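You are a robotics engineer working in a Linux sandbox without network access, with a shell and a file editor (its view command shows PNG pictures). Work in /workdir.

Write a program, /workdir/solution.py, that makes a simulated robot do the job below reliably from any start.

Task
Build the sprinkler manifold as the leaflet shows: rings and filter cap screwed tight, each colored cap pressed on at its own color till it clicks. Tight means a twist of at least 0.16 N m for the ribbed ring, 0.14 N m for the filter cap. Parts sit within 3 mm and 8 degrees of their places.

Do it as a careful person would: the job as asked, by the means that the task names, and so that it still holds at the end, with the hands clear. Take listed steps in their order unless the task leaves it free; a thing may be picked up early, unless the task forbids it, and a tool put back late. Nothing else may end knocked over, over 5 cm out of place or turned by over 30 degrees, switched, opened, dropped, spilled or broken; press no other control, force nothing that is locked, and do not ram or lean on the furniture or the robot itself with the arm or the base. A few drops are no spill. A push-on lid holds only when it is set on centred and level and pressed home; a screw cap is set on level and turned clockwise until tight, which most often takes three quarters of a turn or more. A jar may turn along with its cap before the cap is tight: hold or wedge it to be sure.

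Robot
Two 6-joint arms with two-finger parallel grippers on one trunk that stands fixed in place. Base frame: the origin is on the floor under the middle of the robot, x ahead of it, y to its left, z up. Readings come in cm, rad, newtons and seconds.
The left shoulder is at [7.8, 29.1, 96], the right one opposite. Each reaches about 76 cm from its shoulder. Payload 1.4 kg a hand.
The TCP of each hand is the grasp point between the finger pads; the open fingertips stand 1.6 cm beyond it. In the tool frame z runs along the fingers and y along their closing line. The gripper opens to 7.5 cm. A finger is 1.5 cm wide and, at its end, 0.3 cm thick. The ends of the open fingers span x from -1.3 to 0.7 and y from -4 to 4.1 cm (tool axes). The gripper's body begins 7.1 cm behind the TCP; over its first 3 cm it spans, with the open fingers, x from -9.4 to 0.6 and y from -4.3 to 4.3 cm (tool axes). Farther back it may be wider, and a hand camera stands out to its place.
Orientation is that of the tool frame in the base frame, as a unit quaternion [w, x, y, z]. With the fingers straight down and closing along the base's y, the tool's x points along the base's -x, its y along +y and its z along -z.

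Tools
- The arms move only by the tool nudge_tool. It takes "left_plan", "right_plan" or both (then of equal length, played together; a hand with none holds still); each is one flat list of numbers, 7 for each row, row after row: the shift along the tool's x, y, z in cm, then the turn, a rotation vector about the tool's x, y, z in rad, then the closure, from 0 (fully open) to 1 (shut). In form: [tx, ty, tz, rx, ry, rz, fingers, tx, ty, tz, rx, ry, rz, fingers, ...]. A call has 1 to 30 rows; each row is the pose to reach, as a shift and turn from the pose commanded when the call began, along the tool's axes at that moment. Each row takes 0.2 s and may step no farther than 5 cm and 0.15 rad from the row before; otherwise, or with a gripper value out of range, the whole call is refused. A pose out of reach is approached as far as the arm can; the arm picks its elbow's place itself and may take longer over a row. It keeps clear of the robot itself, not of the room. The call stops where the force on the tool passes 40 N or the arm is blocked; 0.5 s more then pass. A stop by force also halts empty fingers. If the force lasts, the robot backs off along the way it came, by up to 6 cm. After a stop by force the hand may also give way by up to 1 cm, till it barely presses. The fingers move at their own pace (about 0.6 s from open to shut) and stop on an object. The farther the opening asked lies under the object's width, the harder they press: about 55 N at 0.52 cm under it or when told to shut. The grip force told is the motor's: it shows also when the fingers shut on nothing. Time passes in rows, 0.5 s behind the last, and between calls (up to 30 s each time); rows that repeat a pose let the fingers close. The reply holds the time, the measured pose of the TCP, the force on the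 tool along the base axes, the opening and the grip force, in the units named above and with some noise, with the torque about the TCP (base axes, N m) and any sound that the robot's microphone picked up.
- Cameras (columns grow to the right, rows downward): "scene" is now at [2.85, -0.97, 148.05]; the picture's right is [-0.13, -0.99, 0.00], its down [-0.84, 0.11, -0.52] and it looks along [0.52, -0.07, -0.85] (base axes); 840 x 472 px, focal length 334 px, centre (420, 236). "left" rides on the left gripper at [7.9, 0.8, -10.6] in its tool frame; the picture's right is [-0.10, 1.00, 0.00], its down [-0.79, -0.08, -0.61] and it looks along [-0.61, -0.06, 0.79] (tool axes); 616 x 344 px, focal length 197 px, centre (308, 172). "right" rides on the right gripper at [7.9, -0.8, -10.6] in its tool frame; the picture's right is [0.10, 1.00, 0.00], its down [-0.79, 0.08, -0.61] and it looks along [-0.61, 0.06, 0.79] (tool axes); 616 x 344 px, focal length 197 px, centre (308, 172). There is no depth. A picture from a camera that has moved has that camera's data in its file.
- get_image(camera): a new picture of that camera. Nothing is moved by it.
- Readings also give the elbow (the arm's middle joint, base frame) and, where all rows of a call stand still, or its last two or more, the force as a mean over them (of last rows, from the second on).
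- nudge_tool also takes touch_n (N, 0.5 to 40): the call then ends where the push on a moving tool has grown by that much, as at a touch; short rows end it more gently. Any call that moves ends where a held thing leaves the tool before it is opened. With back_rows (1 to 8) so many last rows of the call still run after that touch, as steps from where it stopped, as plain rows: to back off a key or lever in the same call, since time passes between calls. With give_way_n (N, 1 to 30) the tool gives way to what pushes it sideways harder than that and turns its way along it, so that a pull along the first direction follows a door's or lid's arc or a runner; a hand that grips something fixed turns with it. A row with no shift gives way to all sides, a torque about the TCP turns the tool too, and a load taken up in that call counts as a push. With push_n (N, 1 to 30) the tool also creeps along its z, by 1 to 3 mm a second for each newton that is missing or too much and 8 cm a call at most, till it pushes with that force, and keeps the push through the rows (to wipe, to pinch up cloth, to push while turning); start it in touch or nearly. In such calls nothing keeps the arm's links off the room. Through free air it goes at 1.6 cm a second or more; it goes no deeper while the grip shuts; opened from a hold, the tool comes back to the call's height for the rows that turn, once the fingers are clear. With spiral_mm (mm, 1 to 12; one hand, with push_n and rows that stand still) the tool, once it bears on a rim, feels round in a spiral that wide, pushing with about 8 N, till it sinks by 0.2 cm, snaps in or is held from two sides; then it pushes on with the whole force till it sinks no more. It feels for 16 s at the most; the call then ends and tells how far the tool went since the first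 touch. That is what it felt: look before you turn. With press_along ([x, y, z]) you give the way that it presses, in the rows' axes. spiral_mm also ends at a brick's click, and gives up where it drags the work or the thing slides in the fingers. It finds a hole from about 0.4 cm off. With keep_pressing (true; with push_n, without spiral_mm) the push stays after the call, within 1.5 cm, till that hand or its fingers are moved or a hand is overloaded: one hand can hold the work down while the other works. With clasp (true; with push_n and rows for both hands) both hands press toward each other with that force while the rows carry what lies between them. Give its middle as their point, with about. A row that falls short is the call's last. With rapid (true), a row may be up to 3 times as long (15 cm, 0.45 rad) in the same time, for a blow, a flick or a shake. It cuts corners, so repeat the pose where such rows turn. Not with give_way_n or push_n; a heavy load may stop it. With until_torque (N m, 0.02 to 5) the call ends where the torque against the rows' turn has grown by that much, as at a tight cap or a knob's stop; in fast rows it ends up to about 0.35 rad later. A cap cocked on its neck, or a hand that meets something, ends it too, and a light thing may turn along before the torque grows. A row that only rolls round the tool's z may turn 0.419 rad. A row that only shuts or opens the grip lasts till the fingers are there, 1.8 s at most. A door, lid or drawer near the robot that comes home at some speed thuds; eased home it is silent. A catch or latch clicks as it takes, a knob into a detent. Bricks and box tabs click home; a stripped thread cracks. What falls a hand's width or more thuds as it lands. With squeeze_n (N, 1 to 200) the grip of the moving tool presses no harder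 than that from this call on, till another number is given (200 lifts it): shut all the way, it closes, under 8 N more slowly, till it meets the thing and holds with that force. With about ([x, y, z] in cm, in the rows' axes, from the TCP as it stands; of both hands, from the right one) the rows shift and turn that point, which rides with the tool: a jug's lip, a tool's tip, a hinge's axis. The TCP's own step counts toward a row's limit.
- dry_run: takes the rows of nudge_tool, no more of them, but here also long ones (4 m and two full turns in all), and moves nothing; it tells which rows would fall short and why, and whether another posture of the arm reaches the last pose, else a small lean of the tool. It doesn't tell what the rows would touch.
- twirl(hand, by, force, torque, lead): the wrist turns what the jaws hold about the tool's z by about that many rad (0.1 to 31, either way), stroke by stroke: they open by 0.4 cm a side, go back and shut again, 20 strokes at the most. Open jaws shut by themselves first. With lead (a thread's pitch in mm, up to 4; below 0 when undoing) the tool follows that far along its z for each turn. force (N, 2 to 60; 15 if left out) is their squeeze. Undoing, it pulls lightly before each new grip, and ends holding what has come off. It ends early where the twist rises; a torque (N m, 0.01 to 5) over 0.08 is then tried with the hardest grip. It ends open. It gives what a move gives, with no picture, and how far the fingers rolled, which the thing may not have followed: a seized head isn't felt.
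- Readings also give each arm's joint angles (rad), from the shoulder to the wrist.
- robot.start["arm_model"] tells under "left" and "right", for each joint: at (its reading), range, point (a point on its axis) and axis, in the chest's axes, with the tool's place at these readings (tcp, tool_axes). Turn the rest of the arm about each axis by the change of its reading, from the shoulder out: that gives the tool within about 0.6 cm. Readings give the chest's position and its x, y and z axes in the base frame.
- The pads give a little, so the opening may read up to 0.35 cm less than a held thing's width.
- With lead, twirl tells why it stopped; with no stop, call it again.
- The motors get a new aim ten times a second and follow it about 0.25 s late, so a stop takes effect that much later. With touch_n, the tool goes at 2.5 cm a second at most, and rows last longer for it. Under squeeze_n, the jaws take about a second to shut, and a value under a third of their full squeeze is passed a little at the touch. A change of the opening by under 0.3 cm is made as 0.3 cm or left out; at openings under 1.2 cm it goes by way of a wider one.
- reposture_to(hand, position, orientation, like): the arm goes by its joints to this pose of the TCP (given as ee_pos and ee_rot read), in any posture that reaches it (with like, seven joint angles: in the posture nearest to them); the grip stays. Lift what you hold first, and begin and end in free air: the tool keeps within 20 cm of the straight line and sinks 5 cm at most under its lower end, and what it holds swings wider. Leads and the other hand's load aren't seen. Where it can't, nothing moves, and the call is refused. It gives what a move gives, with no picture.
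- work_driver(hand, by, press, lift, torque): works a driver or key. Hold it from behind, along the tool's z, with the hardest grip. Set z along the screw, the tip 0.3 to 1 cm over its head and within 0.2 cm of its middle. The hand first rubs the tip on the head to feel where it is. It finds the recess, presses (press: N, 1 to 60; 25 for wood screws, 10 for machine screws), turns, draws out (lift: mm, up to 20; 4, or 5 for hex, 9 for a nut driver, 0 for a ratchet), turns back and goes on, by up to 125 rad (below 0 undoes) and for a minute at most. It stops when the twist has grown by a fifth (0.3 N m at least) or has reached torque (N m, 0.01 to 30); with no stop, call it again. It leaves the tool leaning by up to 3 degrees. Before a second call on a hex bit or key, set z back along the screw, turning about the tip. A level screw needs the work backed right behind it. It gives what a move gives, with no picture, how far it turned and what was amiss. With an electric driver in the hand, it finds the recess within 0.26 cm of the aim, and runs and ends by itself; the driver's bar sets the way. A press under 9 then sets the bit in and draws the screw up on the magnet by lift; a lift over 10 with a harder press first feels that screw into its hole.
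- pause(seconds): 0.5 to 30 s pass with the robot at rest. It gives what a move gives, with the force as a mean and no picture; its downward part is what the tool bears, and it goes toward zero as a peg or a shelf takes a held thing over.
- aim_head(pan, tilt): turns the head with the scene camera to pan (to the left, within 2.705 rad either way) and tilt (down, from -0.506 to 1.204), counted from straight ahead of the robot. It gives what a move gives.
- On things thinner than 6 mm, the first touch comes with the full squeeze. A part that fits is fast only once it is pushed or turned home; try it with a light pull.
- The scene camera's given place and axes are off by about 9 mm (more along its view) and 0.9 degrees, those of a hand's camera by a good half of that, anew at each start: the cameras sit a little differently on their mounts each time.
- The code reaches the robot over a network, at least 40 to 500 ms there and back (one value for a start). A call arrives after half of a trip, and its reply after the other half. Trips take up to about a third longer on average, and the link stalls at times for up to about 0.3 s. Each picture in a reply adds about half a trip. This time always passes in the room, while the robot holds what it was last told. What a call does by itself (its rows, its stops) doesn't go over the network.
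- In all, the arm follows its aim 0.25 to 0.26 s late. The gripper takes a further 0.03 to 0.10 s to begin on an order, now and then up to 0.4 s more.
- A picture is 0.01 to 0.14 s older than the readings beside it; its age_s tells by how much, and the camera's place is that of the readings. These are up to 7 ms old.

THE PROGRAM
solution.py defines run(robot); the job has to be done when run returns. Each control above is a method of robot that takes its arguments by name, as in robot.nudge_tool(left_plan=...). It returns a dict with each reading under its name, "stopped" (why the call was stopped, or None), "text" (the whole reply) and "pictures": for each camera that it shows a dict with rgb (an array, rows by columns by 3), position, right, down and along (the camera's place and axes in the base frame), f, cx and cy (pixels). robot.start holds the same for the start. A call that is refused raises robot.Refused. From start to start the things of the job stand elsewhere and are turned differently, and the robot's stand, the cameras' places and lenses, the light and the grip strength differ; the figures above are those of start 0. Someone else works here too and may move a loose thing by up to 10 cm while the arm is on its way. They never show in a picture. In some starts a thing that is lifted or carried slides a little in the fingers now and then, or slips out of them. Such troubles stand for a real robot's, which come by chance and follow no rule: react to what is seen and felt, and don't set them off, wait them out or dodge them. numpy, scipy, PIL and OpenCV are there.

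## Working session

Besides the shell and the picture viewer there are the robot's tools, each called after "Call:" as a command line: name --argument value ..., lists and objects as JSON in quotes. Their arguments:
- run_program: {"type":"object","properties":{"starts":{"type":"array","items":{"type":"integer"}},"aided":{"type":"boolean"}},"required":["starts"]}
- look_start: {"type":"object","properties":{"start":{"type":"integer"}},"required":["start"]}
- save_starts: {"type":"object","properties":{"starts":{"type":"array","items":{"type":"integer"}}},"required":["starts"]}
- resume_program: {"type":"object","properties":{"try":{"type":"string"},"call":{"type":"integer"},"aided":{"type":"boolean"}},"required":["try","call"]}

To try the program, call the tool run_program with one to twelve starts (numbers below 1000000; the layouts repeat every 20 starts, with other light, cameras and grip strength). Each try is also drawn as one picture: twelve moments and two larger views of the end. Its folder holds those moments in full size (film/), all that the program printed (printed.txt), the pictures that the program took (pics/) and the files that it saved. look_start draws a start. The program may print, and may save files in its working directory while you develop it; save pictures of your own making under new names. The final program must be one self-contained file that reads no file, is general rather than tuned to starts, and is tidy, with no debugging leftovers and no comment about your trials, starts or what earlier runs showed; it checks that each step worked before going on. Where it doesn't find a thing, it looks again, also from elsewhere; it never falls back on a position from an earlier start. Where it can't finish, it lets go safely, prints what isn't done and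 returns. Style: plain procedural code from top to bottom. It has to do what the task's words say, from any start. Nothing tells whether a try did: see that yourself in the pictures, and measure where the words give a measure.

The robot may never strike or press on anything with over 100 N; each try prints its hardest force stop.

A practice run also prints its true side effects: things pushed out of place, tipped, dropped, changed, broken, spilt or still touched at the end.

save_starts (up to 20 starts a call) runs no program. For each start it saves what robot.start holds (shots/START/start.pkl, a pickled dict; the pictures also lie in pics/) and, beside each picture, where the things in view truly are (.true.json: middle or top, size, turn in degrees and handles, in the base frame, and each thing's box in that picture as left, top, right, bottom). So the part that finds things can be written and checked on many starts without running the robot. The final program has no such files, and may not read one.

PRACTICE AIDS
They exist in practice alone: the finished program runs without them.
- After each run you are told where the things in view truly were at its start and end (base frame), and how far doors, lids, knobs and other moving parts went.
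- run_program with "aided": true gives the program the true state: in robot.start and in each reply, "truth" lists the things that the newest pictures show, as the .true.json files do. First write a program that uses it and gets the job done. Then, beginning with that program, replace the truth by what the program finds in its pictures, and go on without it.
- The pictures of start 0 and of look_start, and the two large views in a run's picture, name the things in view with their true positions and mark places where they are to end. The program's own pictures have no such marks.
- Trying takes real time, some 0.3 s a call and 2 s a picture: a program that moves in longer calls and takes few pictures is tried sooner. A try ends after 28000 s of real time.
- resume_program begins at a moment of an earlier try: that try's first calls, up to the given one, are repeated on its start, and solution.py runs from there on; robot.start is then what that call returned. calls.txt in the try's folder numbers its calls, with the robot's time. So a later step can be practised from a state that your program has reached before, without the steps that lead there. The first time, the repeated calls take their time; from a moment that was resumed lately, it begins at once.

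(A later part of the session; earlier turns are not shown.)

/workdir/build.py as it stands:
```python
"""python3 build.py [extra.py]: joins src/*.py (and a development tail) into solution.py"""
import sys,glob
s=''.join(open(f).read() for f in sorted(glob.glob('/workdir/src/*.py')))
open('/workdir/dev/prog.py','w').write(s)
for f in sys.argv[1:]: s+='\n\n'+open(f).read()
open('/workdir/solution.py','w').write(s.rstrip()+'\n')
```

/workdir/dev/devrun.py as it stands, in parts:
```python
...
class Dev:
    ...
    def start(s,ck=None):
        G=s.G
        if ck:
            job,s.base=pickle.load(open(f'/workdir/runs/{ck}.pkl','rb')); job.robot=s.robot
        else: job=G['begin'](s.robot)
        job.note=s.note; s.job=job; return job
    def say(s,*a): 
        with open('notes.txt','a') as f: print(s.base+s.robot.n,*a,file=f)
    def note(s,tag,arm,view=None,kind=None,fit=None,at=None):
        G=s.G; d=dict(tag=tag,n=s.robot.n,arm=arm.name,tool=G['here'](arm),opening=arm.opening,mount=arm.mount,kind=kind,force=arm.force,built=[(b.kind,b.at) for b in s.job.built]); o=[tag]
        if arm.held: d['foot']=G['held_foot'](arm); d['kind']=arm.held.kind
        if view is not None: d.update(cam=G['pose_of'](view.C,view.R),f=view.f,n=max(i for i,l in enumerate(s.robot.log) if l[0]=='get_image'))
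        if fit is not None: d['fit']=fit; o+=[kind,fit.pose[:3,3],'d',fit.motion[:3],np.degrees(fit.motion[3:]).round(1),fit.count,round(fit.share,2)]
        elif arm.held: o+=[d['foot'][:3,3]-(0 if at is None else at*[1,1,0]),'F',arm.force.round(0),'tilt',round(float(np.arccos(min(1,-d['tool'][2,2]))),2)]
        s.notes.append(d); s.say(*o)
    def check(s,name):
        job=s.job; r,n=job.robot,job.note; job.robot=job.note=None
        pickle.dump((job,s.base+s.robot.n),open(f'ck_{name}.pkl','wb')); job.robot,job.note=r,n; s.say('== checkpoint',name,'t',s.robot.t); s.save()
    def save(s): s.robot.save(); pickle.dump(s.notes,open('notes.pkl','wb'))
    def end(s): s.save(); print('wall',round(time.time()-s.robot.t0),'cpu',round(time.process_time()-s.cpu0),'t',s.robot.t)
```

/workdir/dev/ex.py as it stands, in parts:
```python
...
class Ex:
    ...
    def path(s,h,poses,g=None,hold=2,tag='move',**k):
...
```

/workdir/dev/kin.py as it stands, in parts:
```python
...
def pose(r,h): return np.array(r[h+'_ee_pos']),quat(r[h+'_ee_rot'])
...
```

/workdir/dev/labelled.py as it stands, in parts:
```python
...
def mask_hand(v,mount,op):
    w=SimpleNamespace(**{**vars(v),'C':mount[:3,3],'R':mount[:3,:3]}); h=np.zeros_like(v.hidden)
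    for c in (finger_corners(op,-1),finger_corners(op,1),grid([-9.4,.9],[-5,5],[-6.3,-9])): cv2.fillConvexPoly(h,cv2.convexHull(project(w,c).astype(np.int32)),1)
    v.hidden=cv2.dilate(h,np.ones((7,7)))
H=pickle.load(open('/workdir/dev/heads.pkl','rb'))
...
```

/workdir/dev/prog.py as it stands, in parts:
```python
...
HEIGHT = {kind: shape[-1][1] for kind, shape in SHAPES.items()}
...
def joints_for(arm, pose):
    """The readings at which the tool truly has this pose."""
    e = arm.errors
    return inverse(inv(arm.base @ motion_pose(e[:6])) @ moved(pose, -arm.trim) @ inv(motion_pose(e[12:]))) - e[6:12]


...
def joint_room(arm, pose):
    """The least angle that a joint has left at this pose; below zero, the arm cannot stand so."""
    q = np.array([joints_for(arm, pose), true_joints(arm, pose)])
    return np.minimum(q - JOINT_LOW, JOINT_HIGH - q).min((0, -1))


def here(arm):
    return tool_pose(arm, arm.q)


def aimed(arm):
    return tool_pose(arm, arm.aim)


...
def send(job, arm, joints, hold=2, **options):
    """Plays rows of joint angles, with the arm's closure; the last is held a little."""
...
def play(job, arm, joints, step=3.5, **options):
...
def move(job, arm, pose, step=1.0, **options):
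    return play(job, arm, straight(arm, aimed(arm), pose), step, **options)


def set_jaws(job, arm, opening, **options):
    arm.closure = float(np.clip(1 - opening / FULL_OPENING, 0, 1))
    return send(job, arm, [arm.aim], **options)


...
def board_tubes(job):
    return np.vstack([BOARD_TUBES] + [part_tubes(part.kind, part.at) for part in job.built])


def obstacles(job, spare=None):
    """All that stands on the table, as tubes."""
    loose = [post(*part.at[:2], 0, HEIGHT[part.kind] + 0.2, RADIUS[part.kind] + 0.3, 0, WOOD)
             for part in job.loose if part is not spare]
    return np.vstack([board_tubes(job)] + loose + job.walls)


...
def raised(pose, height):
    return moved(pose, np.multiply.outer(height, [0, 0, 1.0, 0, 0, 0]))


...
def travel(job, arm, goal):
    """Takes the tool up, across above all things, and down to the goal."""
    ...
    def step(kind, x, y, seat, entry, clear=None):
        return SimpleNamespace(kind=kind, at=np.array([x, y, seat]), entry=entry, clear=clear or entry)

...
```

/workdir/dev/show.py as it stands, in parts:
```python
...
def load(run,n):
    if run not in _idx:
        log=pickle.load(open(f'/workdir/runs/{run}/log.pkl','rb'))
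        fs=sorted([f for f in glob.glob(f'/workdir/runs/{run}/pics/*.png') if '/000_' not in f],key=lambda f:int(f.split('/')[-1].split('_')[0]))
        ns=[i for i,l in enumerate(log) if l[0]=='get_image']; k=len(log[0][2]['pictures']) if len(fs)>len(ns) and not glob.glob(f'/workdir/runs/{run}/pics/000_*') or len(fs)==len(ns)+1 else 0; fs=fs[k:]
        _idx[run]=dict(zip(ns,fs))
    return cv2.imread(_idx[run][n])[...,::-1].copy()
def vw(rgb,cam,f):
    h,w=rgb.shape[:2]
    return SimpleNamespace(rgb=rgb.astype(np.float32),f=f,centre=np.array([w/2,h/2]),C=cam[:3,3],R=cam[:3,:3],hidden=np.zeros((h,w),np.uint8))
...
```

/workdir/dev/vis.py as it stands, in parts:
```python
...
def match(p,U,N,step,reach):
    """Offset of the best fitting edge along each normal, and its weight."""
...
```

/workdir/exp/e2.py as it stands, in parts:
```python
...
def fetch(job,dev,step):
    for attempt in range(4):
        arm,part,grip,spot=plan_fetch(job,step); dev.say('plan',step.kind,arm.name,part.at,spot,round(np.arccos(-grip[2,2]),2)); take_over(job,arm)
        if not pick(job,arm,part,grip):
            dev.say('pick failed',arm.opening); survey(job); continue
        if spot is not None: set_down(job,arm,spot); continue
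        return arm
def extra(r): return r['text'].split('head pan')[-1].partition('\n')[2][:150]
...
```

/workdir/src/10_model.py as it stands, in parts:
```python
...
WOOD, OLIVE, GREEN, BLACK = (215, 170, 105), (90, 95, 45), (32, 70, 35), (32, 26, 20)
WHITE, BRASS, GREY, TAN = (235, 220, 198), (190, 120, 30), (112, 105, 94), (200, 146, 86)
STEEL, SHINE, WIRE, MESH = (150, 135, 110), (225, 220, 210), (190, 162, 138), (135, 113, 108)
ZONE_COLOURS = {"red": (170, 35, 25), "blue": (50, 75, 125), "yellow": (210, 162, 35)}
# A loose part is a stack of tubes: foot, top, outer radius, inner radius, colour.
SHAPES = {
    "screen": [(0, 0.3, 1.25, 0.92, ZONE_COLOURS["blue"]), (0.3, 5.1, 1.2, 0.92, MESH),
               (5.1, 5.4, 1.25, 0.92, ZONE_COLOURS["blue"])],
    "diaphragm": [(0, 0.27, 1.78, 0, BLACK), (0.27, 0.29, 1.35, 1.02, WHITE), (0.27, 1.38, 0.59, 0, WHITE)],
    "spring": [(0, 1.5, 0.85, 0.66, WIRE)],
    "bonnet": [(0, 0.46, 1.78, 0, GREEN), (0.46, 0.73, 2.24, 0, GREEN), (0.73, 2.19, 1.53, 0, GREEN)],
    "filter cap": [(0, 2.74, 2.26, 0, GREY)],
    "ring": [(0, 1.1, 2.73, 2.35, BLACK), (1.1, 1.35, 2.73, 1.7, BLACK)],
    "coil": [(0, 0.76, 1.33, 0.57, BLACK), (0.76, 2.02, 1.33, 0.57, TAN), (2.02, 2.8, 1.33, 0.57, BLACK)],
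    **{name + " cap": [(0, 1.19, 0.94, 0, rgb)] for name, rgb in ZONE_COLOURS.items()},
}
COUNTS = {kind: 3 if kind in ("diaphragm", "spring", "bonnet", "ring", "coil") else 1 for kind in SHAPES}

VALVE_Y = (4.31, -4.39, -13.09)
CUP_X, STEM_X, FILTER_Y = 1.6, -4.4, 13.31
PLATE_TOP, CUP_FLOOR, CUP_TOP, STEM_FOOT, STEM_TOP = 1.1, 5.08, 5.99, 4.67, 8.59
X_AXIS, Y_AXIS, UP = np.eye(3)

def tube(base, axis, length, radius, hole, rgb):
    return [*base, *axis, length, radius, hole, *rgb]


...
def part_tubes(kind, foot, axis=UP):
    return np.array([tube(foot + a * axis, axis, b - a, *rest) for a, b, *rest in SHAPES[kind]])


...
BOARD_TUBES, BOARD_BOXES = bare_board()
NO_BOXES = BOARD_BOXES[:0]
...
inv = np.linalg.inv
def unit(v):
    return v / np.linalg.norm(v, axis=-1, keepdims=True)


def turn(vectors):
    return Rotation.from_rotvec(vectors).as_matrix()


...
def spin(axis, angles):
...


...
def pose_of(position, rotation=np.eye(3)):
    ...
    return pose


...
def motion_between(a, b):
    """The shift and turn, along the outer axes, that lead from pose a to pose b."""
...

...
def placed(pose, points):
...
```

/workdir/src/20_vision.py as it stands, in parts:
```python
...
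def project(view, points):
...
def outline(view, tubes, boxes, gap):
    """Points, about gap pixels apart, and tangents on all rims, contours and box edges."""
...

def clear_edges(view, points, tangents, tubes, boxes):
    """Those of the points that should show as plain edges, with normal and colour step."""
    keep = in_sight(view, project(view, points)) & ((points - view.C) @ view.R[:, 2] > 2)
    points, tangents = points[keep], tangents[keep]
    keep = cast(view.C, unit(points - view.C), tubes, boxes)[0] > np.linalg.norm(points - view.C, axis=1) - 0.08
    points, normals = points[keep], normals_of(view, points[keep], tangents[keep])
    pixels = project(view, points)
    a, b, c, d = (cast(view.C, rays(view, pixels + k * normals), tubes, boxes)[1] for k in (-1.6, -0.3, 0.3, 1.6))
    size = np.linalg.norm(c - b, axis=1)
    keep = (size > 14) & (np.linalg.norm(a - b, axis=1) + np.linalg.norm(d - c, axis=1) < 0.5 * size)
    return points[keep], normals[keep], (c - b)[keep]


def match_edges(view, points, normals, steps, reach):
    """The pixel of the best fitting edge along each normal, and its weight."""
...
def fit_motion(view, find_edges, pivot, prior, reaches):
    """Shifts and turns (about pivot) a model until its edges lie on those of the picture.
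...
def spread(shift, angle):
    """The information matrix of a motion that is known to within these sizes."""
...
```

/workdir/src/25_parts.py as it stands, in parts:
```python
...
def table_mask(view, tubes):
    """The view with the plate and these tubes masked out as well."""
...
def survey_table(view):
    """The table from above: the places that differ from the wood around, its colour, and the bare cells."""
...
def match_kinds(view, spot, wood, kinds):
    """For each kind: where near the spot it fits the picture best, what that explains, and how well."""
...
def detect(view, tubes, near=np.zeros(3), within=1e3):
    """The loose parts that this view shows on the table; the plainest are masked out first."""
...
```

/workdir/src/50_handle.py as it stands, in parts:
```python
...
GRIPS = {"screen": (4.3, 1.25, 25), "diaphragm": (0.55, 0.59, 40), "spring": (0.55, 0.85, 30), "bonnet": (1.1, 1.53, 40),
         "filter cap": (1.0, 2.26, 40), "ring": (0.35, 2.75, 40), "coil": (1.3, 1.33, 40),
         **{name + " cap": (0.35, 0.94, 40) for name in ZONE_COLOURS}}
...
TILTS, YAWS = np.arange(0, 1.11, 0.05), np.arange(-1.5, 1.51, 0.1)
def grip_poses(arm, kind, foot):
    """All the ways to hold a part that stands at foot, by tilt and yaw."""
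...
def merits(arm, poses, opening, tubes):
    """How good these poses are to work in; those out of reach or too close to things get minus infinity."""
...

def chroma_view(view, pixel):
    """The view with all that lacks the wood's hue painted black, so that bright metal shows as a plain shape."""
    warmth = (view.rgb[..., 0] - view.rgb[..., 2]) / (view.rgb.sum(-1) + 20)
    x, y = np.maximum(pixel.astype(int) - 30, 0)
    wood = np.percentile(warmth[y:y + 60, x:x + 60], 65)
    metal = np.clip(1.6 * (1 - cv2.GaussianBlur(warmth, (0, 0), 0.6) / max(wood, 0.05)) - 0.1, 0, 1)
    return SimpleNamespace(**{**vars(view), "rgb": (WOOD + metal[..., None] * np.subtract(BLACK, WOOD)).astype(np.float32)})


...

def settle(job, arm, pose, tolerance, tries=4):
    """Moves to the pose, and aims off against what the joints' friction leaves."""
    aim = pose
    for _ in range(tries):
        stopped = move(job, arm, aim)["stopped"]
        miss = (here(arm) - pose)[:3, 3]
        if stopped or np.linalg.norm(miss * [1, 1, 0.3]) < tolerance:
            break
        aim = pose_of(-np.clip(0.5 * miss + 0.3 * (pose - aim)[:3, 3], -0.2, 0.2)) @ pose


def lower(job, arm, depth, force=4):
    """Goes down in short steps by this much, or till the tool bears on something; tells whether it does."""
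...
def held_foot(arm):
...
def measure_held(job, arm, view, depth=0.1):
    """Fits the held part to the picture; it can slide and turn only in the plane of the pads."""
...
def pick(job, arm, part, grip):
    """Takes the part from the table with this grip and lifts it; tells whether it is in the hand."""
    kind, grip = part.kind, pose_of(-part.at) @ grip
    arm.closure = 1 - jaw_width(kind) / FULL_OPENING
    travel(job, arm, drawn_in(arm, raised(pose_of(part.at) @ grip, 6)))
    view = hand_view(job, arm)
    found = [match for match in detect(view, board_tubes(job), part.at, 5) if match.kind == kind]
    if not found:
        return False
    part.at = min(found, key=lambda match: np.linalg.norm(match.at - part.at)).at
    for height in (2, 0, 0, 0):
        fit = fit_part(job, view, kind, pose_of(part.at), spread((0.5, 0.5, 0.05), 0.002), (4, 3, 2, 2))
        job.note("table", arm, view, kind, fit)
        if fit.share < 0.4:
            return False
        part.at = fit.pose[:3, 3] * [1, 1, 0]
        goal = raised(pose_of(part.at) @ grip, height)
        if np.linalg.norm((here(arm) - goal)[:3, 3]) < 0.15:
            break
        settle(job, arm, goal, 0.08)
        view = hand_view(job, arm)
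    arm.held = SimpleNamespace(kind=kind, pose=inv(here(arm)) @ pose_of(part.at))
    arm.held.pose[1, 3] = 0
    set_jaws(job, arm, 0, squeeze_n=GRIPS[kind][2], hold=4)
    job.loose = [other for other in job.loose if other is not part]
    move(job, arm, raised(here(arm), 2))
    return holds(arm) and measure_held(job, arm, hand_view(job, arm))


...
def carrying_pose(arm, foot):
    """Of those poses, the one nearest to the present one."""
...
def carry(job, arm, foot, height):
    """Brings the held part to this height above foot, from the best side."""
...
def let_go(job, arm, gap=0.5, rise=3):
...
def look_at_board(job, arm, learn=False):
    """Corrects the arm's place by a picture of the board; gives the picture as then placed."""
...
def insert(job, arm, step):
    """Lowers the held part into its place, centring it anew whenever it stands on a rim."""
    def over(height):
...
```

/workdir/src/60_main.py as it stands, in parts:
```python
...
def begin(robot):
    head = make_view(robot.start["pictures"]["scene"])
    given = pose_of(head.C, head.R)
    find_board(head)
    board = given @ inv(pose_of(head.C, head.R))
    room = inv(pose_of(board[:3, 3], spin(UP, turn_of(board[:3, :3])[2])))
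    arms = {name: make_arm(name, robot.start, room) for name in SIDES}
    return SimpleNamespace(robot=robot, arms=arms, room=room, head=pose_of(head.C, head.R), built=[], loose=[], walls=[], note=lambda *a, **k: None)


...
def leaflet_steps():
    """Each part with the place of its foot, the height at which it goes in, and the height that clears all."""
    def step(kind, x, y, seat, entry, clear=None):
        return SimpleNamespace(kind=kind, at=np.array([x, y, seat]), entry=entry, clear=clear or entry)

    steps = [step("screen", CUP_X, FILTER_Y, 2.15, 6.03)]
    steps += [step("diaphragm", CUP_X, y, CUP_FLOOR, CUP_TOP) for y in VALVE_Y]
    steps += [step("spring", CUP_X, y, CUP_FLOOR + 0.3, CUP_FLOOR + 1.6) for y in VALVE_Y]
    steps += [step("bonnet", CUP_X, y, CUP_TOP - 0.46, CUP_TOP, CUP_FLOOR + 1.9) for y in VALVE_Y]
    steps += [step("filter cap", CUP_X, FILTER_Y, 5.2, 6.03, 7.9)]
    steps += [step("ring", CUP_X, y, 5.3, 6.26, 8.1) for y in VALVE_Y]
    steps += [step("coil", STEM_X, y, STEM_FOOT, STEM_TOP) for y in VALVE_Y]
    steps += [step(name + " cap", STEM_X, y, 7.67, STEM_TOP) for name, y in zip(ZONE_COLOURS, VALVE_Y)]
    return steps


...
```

View /workdir/pics/m1.png

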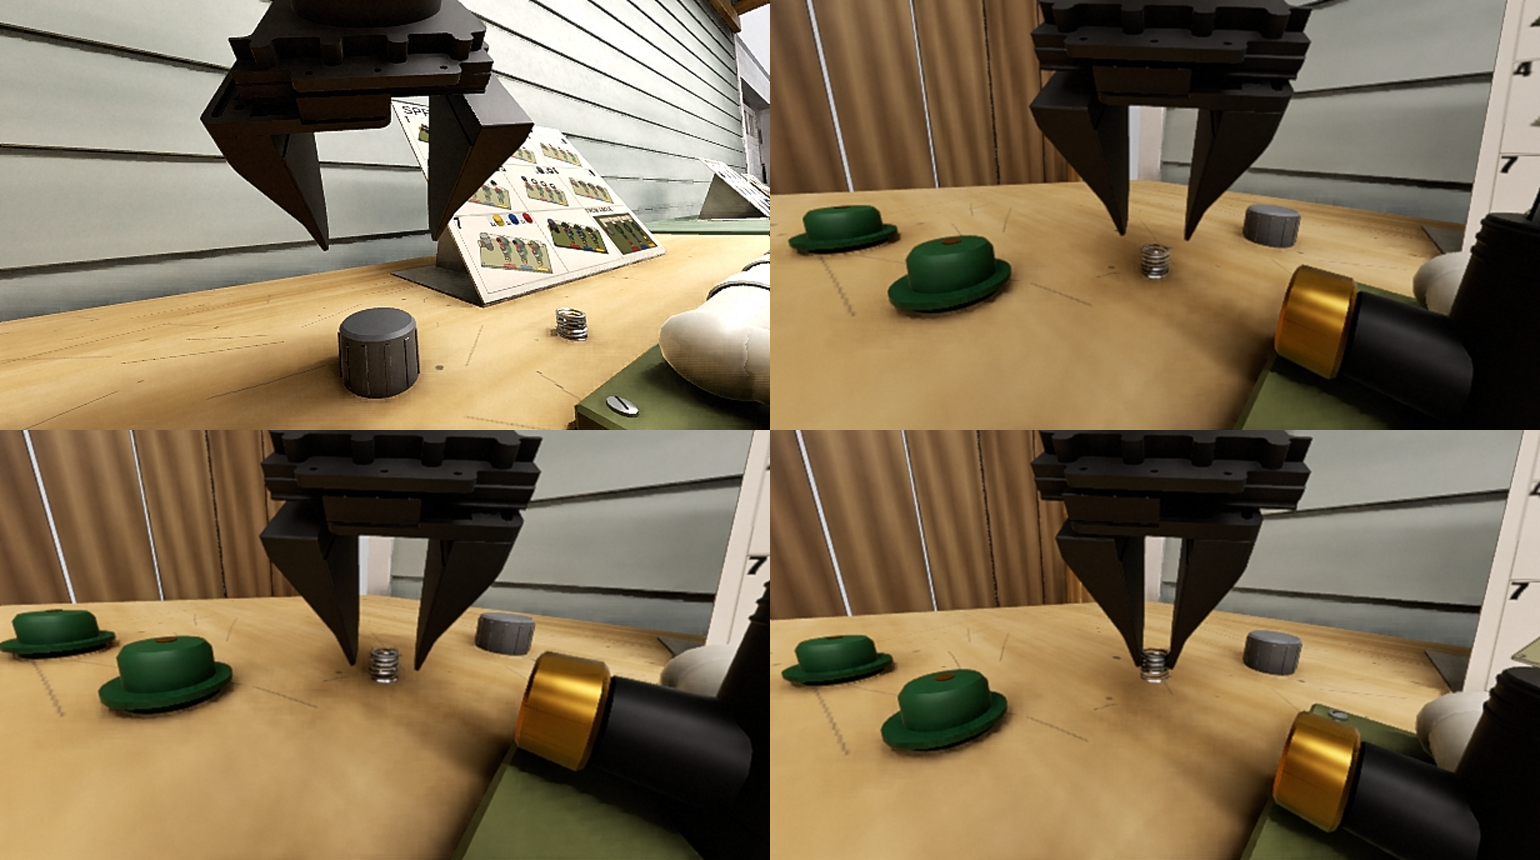

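```bash
cd /workdir; python3 - <<'E'
s=open('src/20_vision.py').read()
s=s.replace('''def clear_edges(view, points, tangents, tubes, boxes):
    """Those of the points that should show as plain edges, with normal and colour step."""''','''def clear_edges(view, points, tangents, tubes, boxes, shading=True):
    """Those of the points that should show as plain edges (also by mere shading?), with normal and colour step."""''')
s=s.replace('''    return points[keep], normals[keep], (c - b)[keep]''','''    keep &= shading | (np.linalg.norm(unit(c) - unit(b), axis=1) > 0.001)
    return points[keep], normals[keep], (c - b)[keep]''')
open('src/20_vision.py','w').write(s)
s=open('src/50_handle.py').read()
a=s.index('def chroma_view'); b=s.index('def settle')
s=s[:a]+'''def part_edges(view, kind, pose, around):
    """The edges by which a part is measured. Bare wire shows dark at its sides and bright at its foot."""
    foot, axis = pose[:3, 3], pose[:3, 2]
    own = np.array([tube(foot, axis, HEIGHT[kind], 0.83, 0, (1, 1, 1))]) if kind == "spring" else part_tubes(kind, foot, axis)
    points, normals, steps = clear_edges(view, *outline(view, own, NO_BOXES, 1.5), np.vstack([own, around]), BOARD_BOXES, False)
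    if kind != "spring":
        return points, normals, steps
    height = (points - foot) @ axis
    bright = (height < 0.01) & (np.abs(normals[:, 1]) > 0.85)
    keep = bright | (np.abs(normals[:, 0]) > 0.8)
    return points[keep], normals[keep], np.where(bright[:, None], -np.sign(steps) * [45, 65, 105], 0.6 * steps)[keep]


def fit_part(job, view, kind, pose, prior, reaches):
    """Fits a part, expected with its foot and axis at pose, to the picture."""
    around, pivot = board_tubes(job), pose[:3, 3] + pose[:3, 2] * HEIGHT[kind] / 2

    def shifted(motion):
        return pose_of(pivot + motion[:3], turn(motion[3:])) @ pose_of(-pivot) @ pose

    fit = fit_motion(view, lambda motion: part_edges(view, kind, shifted(motion), around), pivot, prior, reaches)
    fit.pose = shifted(fit.motion)
    return fit


'''+s[b:]
open('src/50_handle.py','w').write(s)
s=open('src/10_model.py').read()
a=s.index('SHAPES = {'); b=s.index('COUNTS =')
s=s[:a]+'''SHAPES = {
    "screen": [(0, 0.3, 1.25, 0.92, ZONE_COLOURS["blue"]), (0.3, 5.15, 1.2, 0.92, MESH),
               (5.15, 5.52, 1.25, 0.92, ZONE_COLOURS["blue"])],
    "diaphragm": [(0, 0.27, 1.78, 0, BLACK), (0.27, 0.29, 1.35, 1.02, WHITE), (0.27, 1.45, 0.59, 0, WHITE)],
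    "spring": [(0, 1.55, 0.85, 0.66, WIRE)],
    "bonnet": [(0, 0.46, 1.78, 0, BLACK), (0.46, 0.73, 2.24, 0, GREEN), (0.73, 2.0, 1.53, 0, GREEN),
               (2.0, 2.42, 1.3, 0, GREEN), (2.42, 2.5, 0.35, 0, RUST)],
    "filter cap": [(0, 2.6, 2.26, 0, GREY), (2.6, 3.0, 1.95, 0, GREY)],
    "ring": [(0, 1.1, 2.75, 2.35, BLACK), (1.1, 1.25, 2.73, 1.7, BLACK), (1.25, 1.5, 2.55, 1.7, BLACK)],
    "coil": [(0, 0.76, 1.33, 0.57, BLACK), (0.76, 2.02, 1.33, 0.57, TAN), (2.02, 2.7, 1.33, 0.57, BLACK),
             (2.7, 3.0, 1.1, 0.57, BLACK)],
    **{name + " cap": [(0, 1.1, 0.94, 0, rgb), (1.1, 1.38, 0.72, 0, rgb)] for name, rgb in ZONE_COLOURS.items()},
}
'''+s[b:]
s=s.replace('''STEEL, SHINE, WIRE, MESH = (150, 135, 110), (225, 220, 210), (190, 162, 138), (135, 113, 108)''','''STEEL, SHINE, WIRE, MESH, RUST = (150, 135, 110), (225, 220, 210), (190, 162, 138), (135, 113, 108), (120, 80, 25)''')
open('src/10_model.py','w').write(s)
E
python3 build.py; cd dev; cat > shapes.py <<'E'
from labelled import *
import os
def closeups(runs,tags=('table','held','placed')):
    for run in runs:
        if os.path.exists(f'../runs/{run}/notes.pkl'): N=[dict(r,pose=r['fit'].pose) for r in pickle.load(open(f'../runs/{run}/notes.pkl','rb')) if 'fit' in r and r['tag'] in tags]
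        else: N=[dict(r,built=[],tag='held' if r['tag']=='up' else 'table') for r in pickle.load(open(f'../runs/{run}/out.pkl','rb'))]
        for r in N:
            v=vw(load(run,r['n']),r['cam'],r['f']); mask_hand(v,r['mount'],r['opening']); v.rgb=v.rgb.astype(np.uint8)
            yield SimpleNamespace(run=run,n=r['n'],tag=r['tag'],kind=r['kind'],pose=r['pose'],view=v,job=SimpleNamespace(built=[SimpleNamespace(kind=k,at=a) for k,a in r['built']]))
def fl(v): return SimpleNamespace(**{**vars(v),'rgb':v.rgb.astype(np.float32)})
def refine(kind,D):
    rows=[];keys={}
    for d in D:
        v=fl(d.view); P=d.pose.copy()
        if d.tag=='table': P[:3,3]-=(P[:3,3]-v.C)*P[2,3]/(P[2,3]-v.C[2])
        f=fit_part(d.job,v,d.kind,P,spread(.3,.002 if d.tag!='held' else .02),(3,2,2)); d.fit=f
        if f.share<.4: continue
        p,n,s=part_edges(v,d.kind,f.pose,board_tubes(d.job)); found,w=match_edges(v,p,n,s,2); e=((project(v,p)-found)*n).sum(1)
        L=placed(inv(f.pose),p); r=np.hypot(L[:,0],L[:,1]); rad=np.c_[L[:,:2]/r[:,None],0*r]@f.pose[:3,:3].T
        g=lambda dp:((project(v,p+1e-3*dp)-project(v,p))*n).sum(1)/1e-3
        zs=np.array(sorted({z for t in SHAPES[d.kind] for z in t[:2]})); rim_=np.abs(L[:,2:3]-zs).min(1)<1e-4
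        K=[(round(a,2),round(b,2) if c else -1) for a,b,c in zip(r,L[:,2],rim_)]
        for k in K: keys.setdefault(k,len(keys))
        w=w/(1+(e/.6)**2)**2/.5**2
        rows.append((np.array([keys[k] for k in K]),g(rad),g(f.pose[:3,2]+0*p),np.c_[g(X_AXIS),g(Y_AXIS),g(UP)],e,w,f.pose[2,3] if d.tag=='table' else None))
    m=len(keys); Hs=np.eye(2*m)/.1**2; b=np.zeros(2*m); cnt=np.zeros(m)
    for k,gr,gz,gt,e,w,z in rows:
        J=np.zeros((len(k),2*m)); J[np.arange(len(k)),k]=gr; J[np.arange(len(k)),m+k]=gz; np.add.at(cnt,k,w>1)
        A=gt.T@(gt*w[:,None])+np.eye(3)*.01; c=gt.T@(w*e); B=J.T@(gt*w[:,None])
        if z is not None: A[2,2]+=1/.05**2; c[2]+=z/.05**2
        Hs+=J.T@(J*w[:,None])-B@inv(A)@B.T; b+=J.T@(w*e)-B@inv(A)@c
    x=-np.linalg.solve(Hs,b)
    print(kind,len(rows),'share',np.mean([d.fit.share for d in D]).round(2),'z',np.round([np.mean(z:=[r[-1] for r in rows if r[-1] is not None]),np.std(z)],2),' '.join(f'({r},{z})->{r+x[i]:.2f},{z+x[m+i] if z>=0 else 0:.2f}[{int(cnt[i])}]' for (r,z),i in sorted(keys.items(),key=lambda t:t[0][::-1]) if cnt[i]>15))
if __name__=='__main__':
    A=list(closeups(sys.argv[1:]))
    g=lambda k:'cap' if k.endswith(' cap') and k!='filter cap' else k
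    for kind in sorted({g(d.kind) for d in A}): refine(kind,[d for d in A if g(d.kind)==kind])
E
python3 shapes.py 011_start1 011_start2 012_start1 013_start1 014_start1 015_start1 016_start1
```

```text
Traceback (most recent call last):
  File "/workdir/dev/shapes.py", line 35, in <module>
    A=list(closeups(sys.argv[1:]))
  File "/workdir/dev/shapes.py", line 8, in closeups
    v=vw(load(run,r['n']),r['cam'],r['f']); mask_hand(v,r['mount'],r['opening']); v.rgb=v.rgb.astype(np.uint8)
                                            ~~~~~~~~~^^^^^^^^^^^^^^^^^^^^^^^^^^^
  File "/workdir/dev/labelled.py", line 5, in mask_hand
    for c in (finger_corners(op,-1),finger_corners(op,1),grid([-9.4,.9],[-5,5],[-6.3,-9])): cv2.fillConvexPoly(h,cv2.convexHull(project(w,c).astype(np.int32)),1)
                                                                                                                 ~~~~~~~~~~~~~~^^^^^^^^^^^^^^^^^^^^^^^^^^^^^^^
cv2.error: OpenCV(4.12.0) /io/opencv/modules/imgproc/src/convhull.cpp:143: error: (-215:Assertion failed) total >= 0 && (depth == CV_32F || depth == CV_32S) in function 'convexHull'
```

```bash
cd /workdir/dev; sed -i 's/project(w,c)/project(w,c.reshape(-1,3))/; s/np.ones((7,7))/np.ones((5,5))/' labelled.py; python3 shapes.py 011_start1 011_start2 012_start1 013_start1 014_start1 015_start1 016_start1
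```

```text
bonnet 27 share 0.95 z [-0.06  0.07] (0.35,-1)->0.34,0.00[47] (2.24,-1)->2.23,0.00[119] (1.78,0.0)->1.76,-0.05[84] (2.24,0.46)->2.22,0.43[845] (2.24,0.73)->2.24,0.72[668] (1.53,2.0)->1.55,1.97[187] (0.35,2.42)->0.34,2.40[23] (1.3,2.42)->1.33,2.32[733] (0.35,2.5)->0.34,2.51[239]
cap 4 share 0.89 z [0.11 0.05] (0.94,-1)->0.93,0.00[35] (0.94,0.0)->0.92,-0.08[82] (0.94,1.1)->0.94,1.17[73] (0.72,1.38)->0.77,1.39[17]
coil 8 share 0.81 z [0.22 0.06] (1.33,-1)->1.33,0.00[114] (1.33,0.0)->1.34,0.03[219] (1.33,0.76)->1.37,0.80[332] (1.33,2.02)->1.34,2.05[415] (1.33,2.7)->1.34,2.79[229] (1.1,3.0)->1.24,2.92[108]
diaphragm 35 share 0.97 z [0.05 0.12] (0.59,-1)->0.61,0.00[287] (1.78,-1)->1.78,0.00[130] (1.78,0.0)->1.77,-0.01[1095] (0.59,0.27)->0.61,0.29[446] (1.02,0.27)->1.02,0.29[1100] (1.35,0.27)->1.37,0.28[1738] (1.78,0.27)->1.78,0.27[992] (1.02,0.29)->1.02,0.30[1115] (1.35,0.29)->1.37,0.29[1704] (0.59,1.45)->0.59,1.43[162]
ring 18 share 0.79 z [0.13 0.13] (2.73,-1)->2.79,0.00[22] (2.75,-1)->2.78,0.00[202] (2.35,-0.0)->2.33,0.05[304] (2.75,0.0)->2.76,0.07[312] (1.7,1.1)->1.72,1.08[240] (2.75,1.1)->2.79,1.07[94] (1.7,1.25)->1.71,1.21[94] (2.73,1.25)->2.76,1.29[371] (1.7,1.5)->1.70,1.45[332] (2.55,1.5)->2.67,1.43[517]
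screen 21 share 0.79 z [-0.19  0.04] (1.2,-1)->1.22,0.00[467] (1.25,-1)->1.23,0.00[141] (1.25,0.0)->1.23,0.04[443] (1.25,0.3)->1.25,0.35[93] (0.92,5.15)->0.96,5.06[340] (1.25,5.15)->1.23,5.10[496] (0.92,5.52)->0.93,5.47[338] (1.25,5.52)->1.22,5.45[577]
spring 25 share 0.68 z [0.  0.1] (0.83,-1)->0.84,0.00[321] (0.83,0.0)->0.84,-0.12[309] (0.83,1.55)->0.83,1.45[78]
```

```bash
cd /workdir; python3 - <<'E'
s=open('src/10_model.py').read()
a=s.index('SHAPES = {'); b=s.index('COUNTS =')
s=s[:a]+'''SHAPES = {
    "screen": [(0, 0.33, 1.23, 0.94, ZONE_COLOURS["blue"]), (0.33, 5.1, 1.21, 0.94, MESH),
               (5.1, 5.47, 1.23, 0.94, ZONE_COLOURS["blue"])],
    "diaphragm": [(0, 0.27, 1.78, 0, BLACK), (0.27, 0.29, 1.37, 1.02, WHITE), (0.27, 1.45, 0.6, 0, WHITE)],
    "spring": [(0, 1.55, 0.85, 0.66, WIRE)],
    "bonnet": [(0, 0.45, 1.77, 0, BLACK), (0.45, 0.73, 2.23, 0, GREEN), (0.73, 1.99, 1.55, 0, GREEN),
               (1.99, 2.34, 1.34, 0, GREEN), (2.34, 2.52, 0.34, 0, RUST)],
    "filter cap": [(0, 2.6, 2.26, 0, GREY), (2.6, 2.95, 1.95, 0, GREY)],
    "ring": [(0, 1.05, 2.79, 2.35, BLACK), (1.05, 1.28, 2.77, 1.71, BLACK), (1.28, 1.43, 2.68, 1.71, BLACK)],
    "coil": [(0, 0.78, 1.36, 0.57, BLACK), (0.78, 2.05, 1.36, 0.57, TAN), (2.05, 2.8, 1.36, 0.57, BLACK),
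             (2.8, 2.95, 1.25, 0.57, BLACK)],
    **{name + " cap": [(0, 1.22, 0.95, 0, rgb), (1.22, 1.4, 0.8, 0, rgb)] for name, rgb in ZONE_COLOURS.items()},
}
'''+s[b:]
open('src/10_model.py','w').write(s)
s=open('src/25_parts.py').read()
s+='''def locate(view, tubes, kind, near):
    """Where a part of this kind, last seen near this place, stands in the view; None if it is not there."""
    view = table_mask(view, tubes)
    spots, wood, _ = survey_table(view)
    spots = [near] + [spot for spot in spots if np.linalg.norm(spot - near) < 3.5]
    matches = [match for spot in spots for match in match_kinds(view, spot, wood, [kind])
               if match.share > 0.3 and 0.4 < match.strength < 3]
    return max(matches, key=lambda match: match.share).at if matches else None


'''
open('src/25_parts.py','w').write(s)
s=open('src/50_handle.py').read()
s=s.replace('''    found = [match for match in detect(view, board_tubes(job), part.at, 5) if match.kind == kind]
    if not found:
        return False
    part.at = min(found, key=lambda match: np.linalg.norm(match.at - part.at)).at
''','''    found = locate(view, board_tubes(job), kind, part.at)
    if found is None:
        return False
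    part.at = found
''')
s+='''# ---------------------------------------------------------------- screwing and pressing

TIGHT, SCREWING_SQUEEZE = 0.33, 22


def stroke_range(job, arm, kind, foot):
    """The longest run of grips, at one tilt, round a part on the board; from its anticlockwise end on."""
    poses = grip_poses(arm, kind, foot).reshape(len(TILTS), len(YAWS), 4, 4)[:, ::-1]
    merit = merits(arm, poses.reshape(-1, 4, 4), 2 * GRIPS[kind][1] + 1.2, obstacles(job)).reshape(len(TILTS), -1)
    good = (merit > -np.inf) & (joint_room(arm, poses) > 0.08)
    runs = [(k, run) for k, row in enumerate(good) for run in np.split(np.flatnonzero(row), np.flatnonzero(np.diff(np.flatnonzero(row)) > 1) + 1)]
    k, run = max(runs, key=lambda r: min(len(r[1]), 21) - 20 * TILTS[r[0]])
    spare = max(len(run) - 21, 0) // 2
    return poses[k, run[spare:len(run) - spare]]


def turned(pose, centre, angles):
    """The pose, turned about the upright line through centre."""
    return pose_of(centre, spin(UP, angles)) @ pose_of(-centre) @ pose


def screw(job, arm, step):
    """Turns the part, set on its thread, clockwise in strokes until it is tight; tells whether it is."""
    kind, foot = step.kind, held_foot(arm)[:3, 3]
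    first = turned(aimed(arm), foot, np.linspace(0, -0.6, 13))
    count = max(np.argmin(np.r_[merits(arm, first, arm.opening, obstacles(job)) > -np.inf, False]), 2)
    play(job, arm, joints_for(arm, first[:count]))
    job.note("started", arm, at=step.at)
    arm.held, total, width = None, 0.05 * count, 2 * GRIPS[kind][1] + 1.0
    set_jaws(job, arm, width, hold=3)
    poses = stroke_range(job, arm, kind, np.r_[step.at[:2], step.entry])
    travel(job, arm, raised(poses[len(poses) // 2], 0.5))
    look_at_board(job, arm)
    at = len(poses) // 2
    while total < 25:
        stroke = raised(poses, -min(THREAD_LEAD * total / (2 * np.pi), step.entry - step.at[2]))
        play(job, arm, np.vstack([arm.aim, joints_for(arm, stroke[at::-1])]))
        set_jaws(job, arm, 0, squeeze_n=SCREWING_SQUEEZE, hold=4)
        before = arm.moment[2]
        play(job, arm, joints_for(arm, raised(stroke, -np.linspace(0.03, 0.12, len(stroke)))), until_torque=TIGHT)
        at = np.abs(motion_between(stroke, aimed(arm))[:, 5]).argmin()
        total += 0.1 * at
        twist = arm.moment[2]
        if at < len(stroke) - 2:
            send(job, arm, joints_for(arm, turned(aimed(arm), step.at, np.array([-0.035, -0.07]))))
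            twist = max(twist, arm.moment[2])
        job.say("stroke", round(total, 1), at, len(stroke), round(before, 2), round(twist, 2), arm.opening, arm.force.round())
        set_jaws(job, arm, width, hold=3)
        if twist > TIGHT:
            break
    move(job, arm, raised(aimed(arm), 3))
    return total < 25


'''
open('src/50_handle.py','w').write(s)
s=open('src/10_model.py').read()
s=s.replace("X_AXIS, Y_AXIS, UP = np.eye(3)","THREAD_LEAD = 0.3\nX_AXIS, Y_AXIS, UP = np.eye(3)")
open('src/10_model.py','w').write(s)
s=open('src/60_main.py').read()
s=s.replace("note=lambda *a, **k: None)","note=lambda *a, **k: None, say=lambda *a: None)").replace('y, 5.3, 6.26, 8.1','y, 5.37, 6.0, 8.1')
open('src/60_main.py','w').write(s)
s=open('dev/devrun.py').read()
s=s.replace("job.note=s.note; s.job=job","job.note=s.note; job.say=s.say; s.job=job").replace("job.robot=job.note=None","job.robot=job.note=job.say=None").replace("job.robot,job.note=r,n;","job.robot,job.note,job.say=r,n,s.say;")
s=s.replace("        s.notes.append(d)","""        T=s.robot.truth; T=T['things'] if isinstance(T,dict) else T
        if T and view is not None and d['kind']:
            p=fit.pose if fit is not None else d['foot']; c=[(G['placed'](s.job.room,np.array(t['centre'])),t) for t in T if d['kind'].split()[0] in t['name']]
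            if c:
                q,t=min(c,key=lambda x:np.linalg.norm(x[0][:2]-p[:2,3])); d['truth']=t; o+=['T',t['centre'][:2],round(t['foot_top_z'][0]-74,1),t['tilt']]
        s.notes.append(d)""")
open('dev/devrun.py','w').write(s)
s=open('exp/e2.py').read()
s=s[:s.index('def run')]+'''def seton(job,arm,step):
    carry(job,arm,step.at,step.clear+1.2-step.at[2]); measure_held(job,arm,look_at_board(job,arm,True)); over=lambda z:np.r_[step.at[:2],z]
    settle(job,arm,carrying_pose(arm,over(step.clear+.4)),.1,2); settle(job,arm,carrying_pose(arm,over(step.entry+.5)),.05,2); look_at_board(job,arm); settle(job,arm,carrying_pose(arm,over(step.entry+.5)),.04)
    lower(job,arm,2); job.note('landed',arm,look_at_board(job,arm),step.kind,at=step.at)
def run(robot):
    dev=Dev(robot,globals()); job=dev.start('014_start1/ck_10'); S=leaflet_steps()
    try:
        for k in (14,17,10,12):
            step=S[k]; arm=fetch(job,dev,step)
            if k==14: dev.say(insert(job,arm,step)); let_go(job,arm,rise=5)
            if k==17:
                seton(job,arm,step)
                for i in range(12):
                    r=move(job,arm,raised(aimed(arm),-.15)); dev.say(held_foot(arm)[:3,3],arm.force.round(),extra(r))
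                    if arm.force[2]>30: break
                job.note('pressed',arm,look_at_board(job,arm),step.kind,at=step.at); move(job,arm,here(arm)); let_go(job,arm)
            if k in(10,12): seton(job,arm,step); dev.say(screw(job,arm,step))
            v=look_at_board(job,arm); f=fit_part(job,v,step.kind,pose_of(step.at),spread((.03,.03,.5),.002),(5,3,2,2)); job.note('placed',arm,v,step.kind,f)
            job.built.append(SimpleNamespace(kind=step.kind,at=step.at)); dev.check(f'done{k}')
    finally: dev.end()
'''
open('exp/e4.py','w').write(s)
E
python3 build.py exp/e4.py
```

```text
(no output)
```

Call:
resume_program --try "014_start1" --call 436 --aided true

```text
start 1: the program crashed; ended at 1001 s after 134 calls; force stops 0; side effects: none; picture: runs/018_start1/film.png
truly, at the start (base frame, cm): valve diaphragm middle [63.1, 9.0, 74.8], turned 147.0 degrees; valve spring middle [37.8, 7.9, 74.8], turned -148.0 degrees; valve bonnet middle [45.5, 23.2, 75.3], turned -24.0 degrees; solenoid coil middle [34.9, -43.4, 75.5], turned -77.0 degrees; valve diaphragm middle [39.5, -21.8, 74.8], turned -54.0 degrees; valve spring middle [57.3, 6.5, 74.8], turned 19.0 degrees; valve bonnet middle [36.1, -9.3, 75.3], turned -140.0 degrees; solenoid coil middle [61.1, -58.7, 75.5], turned -134.0 degrees; valve diaphragm middle [53.8, 29.3, 74.8], turned -167.0 degrees; valve spring middle [66.5, -9.4, 74.8], turned -119.0 degrees; valve bonnet middle [48.7, 11.7, 75.3], turned -26.0 degrees; solenoid coil middle [44.5, -50.6, 75.5], turned -133.0 degrees; filter screen middle [52.9, 4.2, 76.8], turned -10.0 degrees; ribbed ring middle [46.4, -42.2, 74.7], turned 47.0 degrees; red zone cap middle [37.5, -37.8, 74.7], turned 7.0 degrees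; ribbed ring middle [54.4, -51.2, 74.7], turned 109.0 degrees
truly, at the end (base frame, cm): valve bonnet middle [53.9, -32.4, 80.9], turned -111.0 degrees; solenoid coil middle [48.0, -15.0, 80.3], turned -29.0 degrees; valve bonnet middle [53.9, -15.1, 80.9], turned -150.0 degrees; solenoid coil middle [61.1, -58.7, 75.5], turned -134.0 degrees; valve bonnet middle [54.1, -23.7, 80.9], turned -64.0 degrees; solenoid coil middle [44.5, -50.6, 75.5], turned -133.0 degrees; filter screen middle [54.0, -5.9, 79.0], turned -20.0 degrees; ribbed ring middle [46.4, -42.2, 74.7], turned 47.0 degrees; red zone cap middle [48.0, -15.0, 82.6], turned 41.0 degrees; ribbed ring middle [54.4, -51.2, 74.7], turned 109.0 degrees; blue zone cap middle [33.5, -30.1, 74.7], turned 77.0 degrees; yellow zone cap middle [37.8, -31.5, 74.7], turned -48.0 degrees; filter cap middle [54.0, -6.0, 81.4], turned -162.0 degrees; manifold leaflet middle [82.3, -30.1, 87.3], turned -92.0 degrees
wall 171 cpu 4 t 1000.6
Traceback (most recent call last):
  File "solution.py", line 1203, in run
    if k in(10,12): seton(job,arm,step); dev.say(screw(job,arm,step))
                                                 ~~~~~^^^^^^^^^^^^^^
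  File "solution.py", line 1050, in screw
    poses = stroke_range(job, arm, kind, np.r_[step.at[:2], step.entry])
  File "solution.py", line 1029, in stroke_range
    good = (merit > -np.inf) & (joint_room(arm, poses) > 0.08)
                                ~~~~~~~~~~^^^^^^^^^^^^
  File "solution.py", line 539, in joint_room
    q = np.array([joints_for(arm, pose), true_joints(arm, pose)])
                  ~~~~~~~~~~^^^^^^^^^^^
  File "solution.py", line 528, in joints_for
    return inverse(inv(arm.base @ motion_pose(e[:6])) @ moved(pose, -arm.trim) @ inv(motion_pose(e[12:]))) - e[6:12]
           ~~~~~~~^^^^^^^^^^^^^^^^^^^^^^^^^^^^^^^^^^^^^^^^^^^^^^^^^^^^^^^^^^^^^^^^^^^^^^^^^^^^^^^^^^^^^^^^
  File "solution.py", line 508, in inverse
    m = spin(UP, -swing) @ pose[..., :3, :3]
        ~~~~^^^^^^^^^^^^
  File "solution.py", line 110, in spin
    return turn(np.multiply.outer(angles, axis))
  File "solution.py", line 102, in turn
    return Rotation.from_rotvec(vectors).as_matrix()
           ~~~~~~~~~~~~~~~~~~~~^^^^^^^^^
  File "scipy/spatial/transform/_rotation.pyx", line 1280, in scipy.spatial.transform._rotation.Rotation.from_rotvec
ValueError: Expected `rot_vec` to have shape (3,) or (N, 3), got (23, 31, 3)
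```

```bash
cd /workdir; cat runs/018_start1/notes.txt | grep -v "table [crs]" | cut -c1-150
```

```text
436 plan coil right [-17.57 -24.17   0.  ] None 0.1
446 held coil [-17.39 -24.29   1.68] d [ 0.09 -0.02 -0.07] [0.6 1.4 0. ] 159 0.91 T [35.0, -43.6] 1.8 0
448 held coil [-4.52  4.44  9.66] d [ 0.02  0.   -0.02] [-0.3 -0.1 -0. ] 157 0.9 T [47.8, -14.9] 9.8 2
455 above [ 0.06 -0.03  8.81] F [-2. -0. -1.] tilt 0.13
464 landed [0.15 0.   4.55] F [2. 1. 7.] tilt 0.14
465 seen [0.14 0.02 4.61] F [2. 1. 7.] tilt 0.14 T [48.0, -15.1] 4.8 2
465 True
468 placed coil [-4.37  4.3   4.84] d [ 0.03 -0.01  0.17] [-0.  0. -0.] 181 0.86 T [48.0, -15.0] 4.8 0
468 == checkpoint done14 t 828.4
468 plan red cap right [-15.  -18.5   0. ] None 0.15
482 held red cap [-14.96 -18.42   1.72] d [ 0.03 -0.02 -0.09] [ 0.   0.1 -0. ] 34 1.0 T [37.5, -37.8] 1.8 0
484 held red cap [-4.57  4.26  9.66] d [-0.04 -0.02 -0.03] [ 0. -0.  0.] 23 0.66 T [47.9, -15.0] 9.8 0
501 landed [-0.02 -0.01  7.82] F [4. 2. 6.] tilt 0.15 T [48.0, -15.0] 7.9 0
502 [-4.39  4.27  7.79] [-1. -0.  6.] 
503 [-4.39  4.26  7.73] [ 2.  1. 10.] 
504 [-4.38  4.23  7.7 ] [-1. -0. 11.] 
505 [-4.42  4.28  7.68] [ 2.  1. 15.] 
506 [-4.4   4.24  7.64] [-2. -0. 14.] 
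507 [-4.38  4.23  7.61] [-0. -0. 17.] 
508 [-4.4   4.27  7.58] [-1. -0. 18.] 
509 [-4.46  4.28  7.44] [-0. -0. 19.] heard: snap
510 [-4.47  4.23  7.45] [ 0. -0. 21.] 
511 [-4.48  4.29  7.41] [-0.  0. 23.] 
512 [-4.47  4.23  7.34] [-2. -0. 24.] 
513 [-4.52  4.22  7.27] [-2. -1. 26.] 
514 pressed [-0.07 -0.05  7.53] F [-2. -1. 26.] tilt 0.17 T [48.0, -15.0] 7.8 1
518 placed red cap [-4.38  4.27  8.28] d [ 0.02 -0.04  0.61] [ 0.  0. -0.] 57 0.9 T [48.0, -15.0] 7.8 0
518 == checkpoint done17 t 901.3
518 plan filter cap left [17.73 22.66  0.  ] [-15.5  23.    0. ] 0.95
522 table filter cap [17.7  23.16 -0.07] d [ 0.21 -0.09 -0.07] [0. 0. 0.] 139 0.94 T [70.2, 3.5] 0.0 0
524 table filter cap [17.67 23.36 -0.12] d [-0.03  0.2  -0.12] [ 0. -0. -0.] 134 0.83 T [70.2, 3.5] 0.0 0
529 table filter cap [17.62 23.32 -0.08] d [-0.04 -0.05 -0.08] [ 0. -0.  0.] 126 0.84 T [70.2, 3.5] 0.0 0
532 held filter cap [17.65 23.33  1.75] d [-0.06  0.07 -0.  ] [-0.3 -1.4  0. ] 77 0.84 T [70.3, 3.5] 1.7 0
534 held filter cap [-15.53  23.1    1.49] d [ 0.11 -0.08 -0.04] [ 0.4  0.2 -0. ] 73 0.82 T [37.1, 3.5] 1.8 1
540 down [-15.25  22.87  -0.41] F [-2.  1.  4.] tilt 0.94
542 plan filter cap right [-15.25  22.87  -0.  ] None 0.35
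545 table filter cap [-14.88  22.54  -0.04] d [ 0.03 -0.05 -0.04] [ 0.  0. -0.] 128 0.93 T [37.5, 3.2] 0.0 0
547 table filter cap [-14.81  22.45  -0.06] d [ 0.07 -0.1  -0.06] [-0.  0.  0.] 143 0.98 T [37.5, 3.2] 0.0 0
549 table filter cap [-14.82  22.43  -0.08] d [-0.   -0.01 -0.08] [-0.  0.  0.] 141 0.94 T [37.5, 3.2] 0.0 0
552 held filter cap [-14.83  22.5    1.63] d [ 0.14  0.11 -0.  ] [-1.1  0.9  0. ] 76 0.84 T [37.5, 3.2] 1.7 0
554 held filter cap [ 1.64 13.26  8.99] d [ 0.04  0.04 -0.04] [-0.1  0.2 -0. ] 76 0.9 T [53.9, -6.2] 9.1 1
568 landed [-0.01  0.03  5.88] F [1. 0. 4.] tilt 0.39 T [54.0, -6.0] 5.8 3
569 started [-0.02  0.14  5.83] F [-5. -3.  0.] tilt 0.38
```

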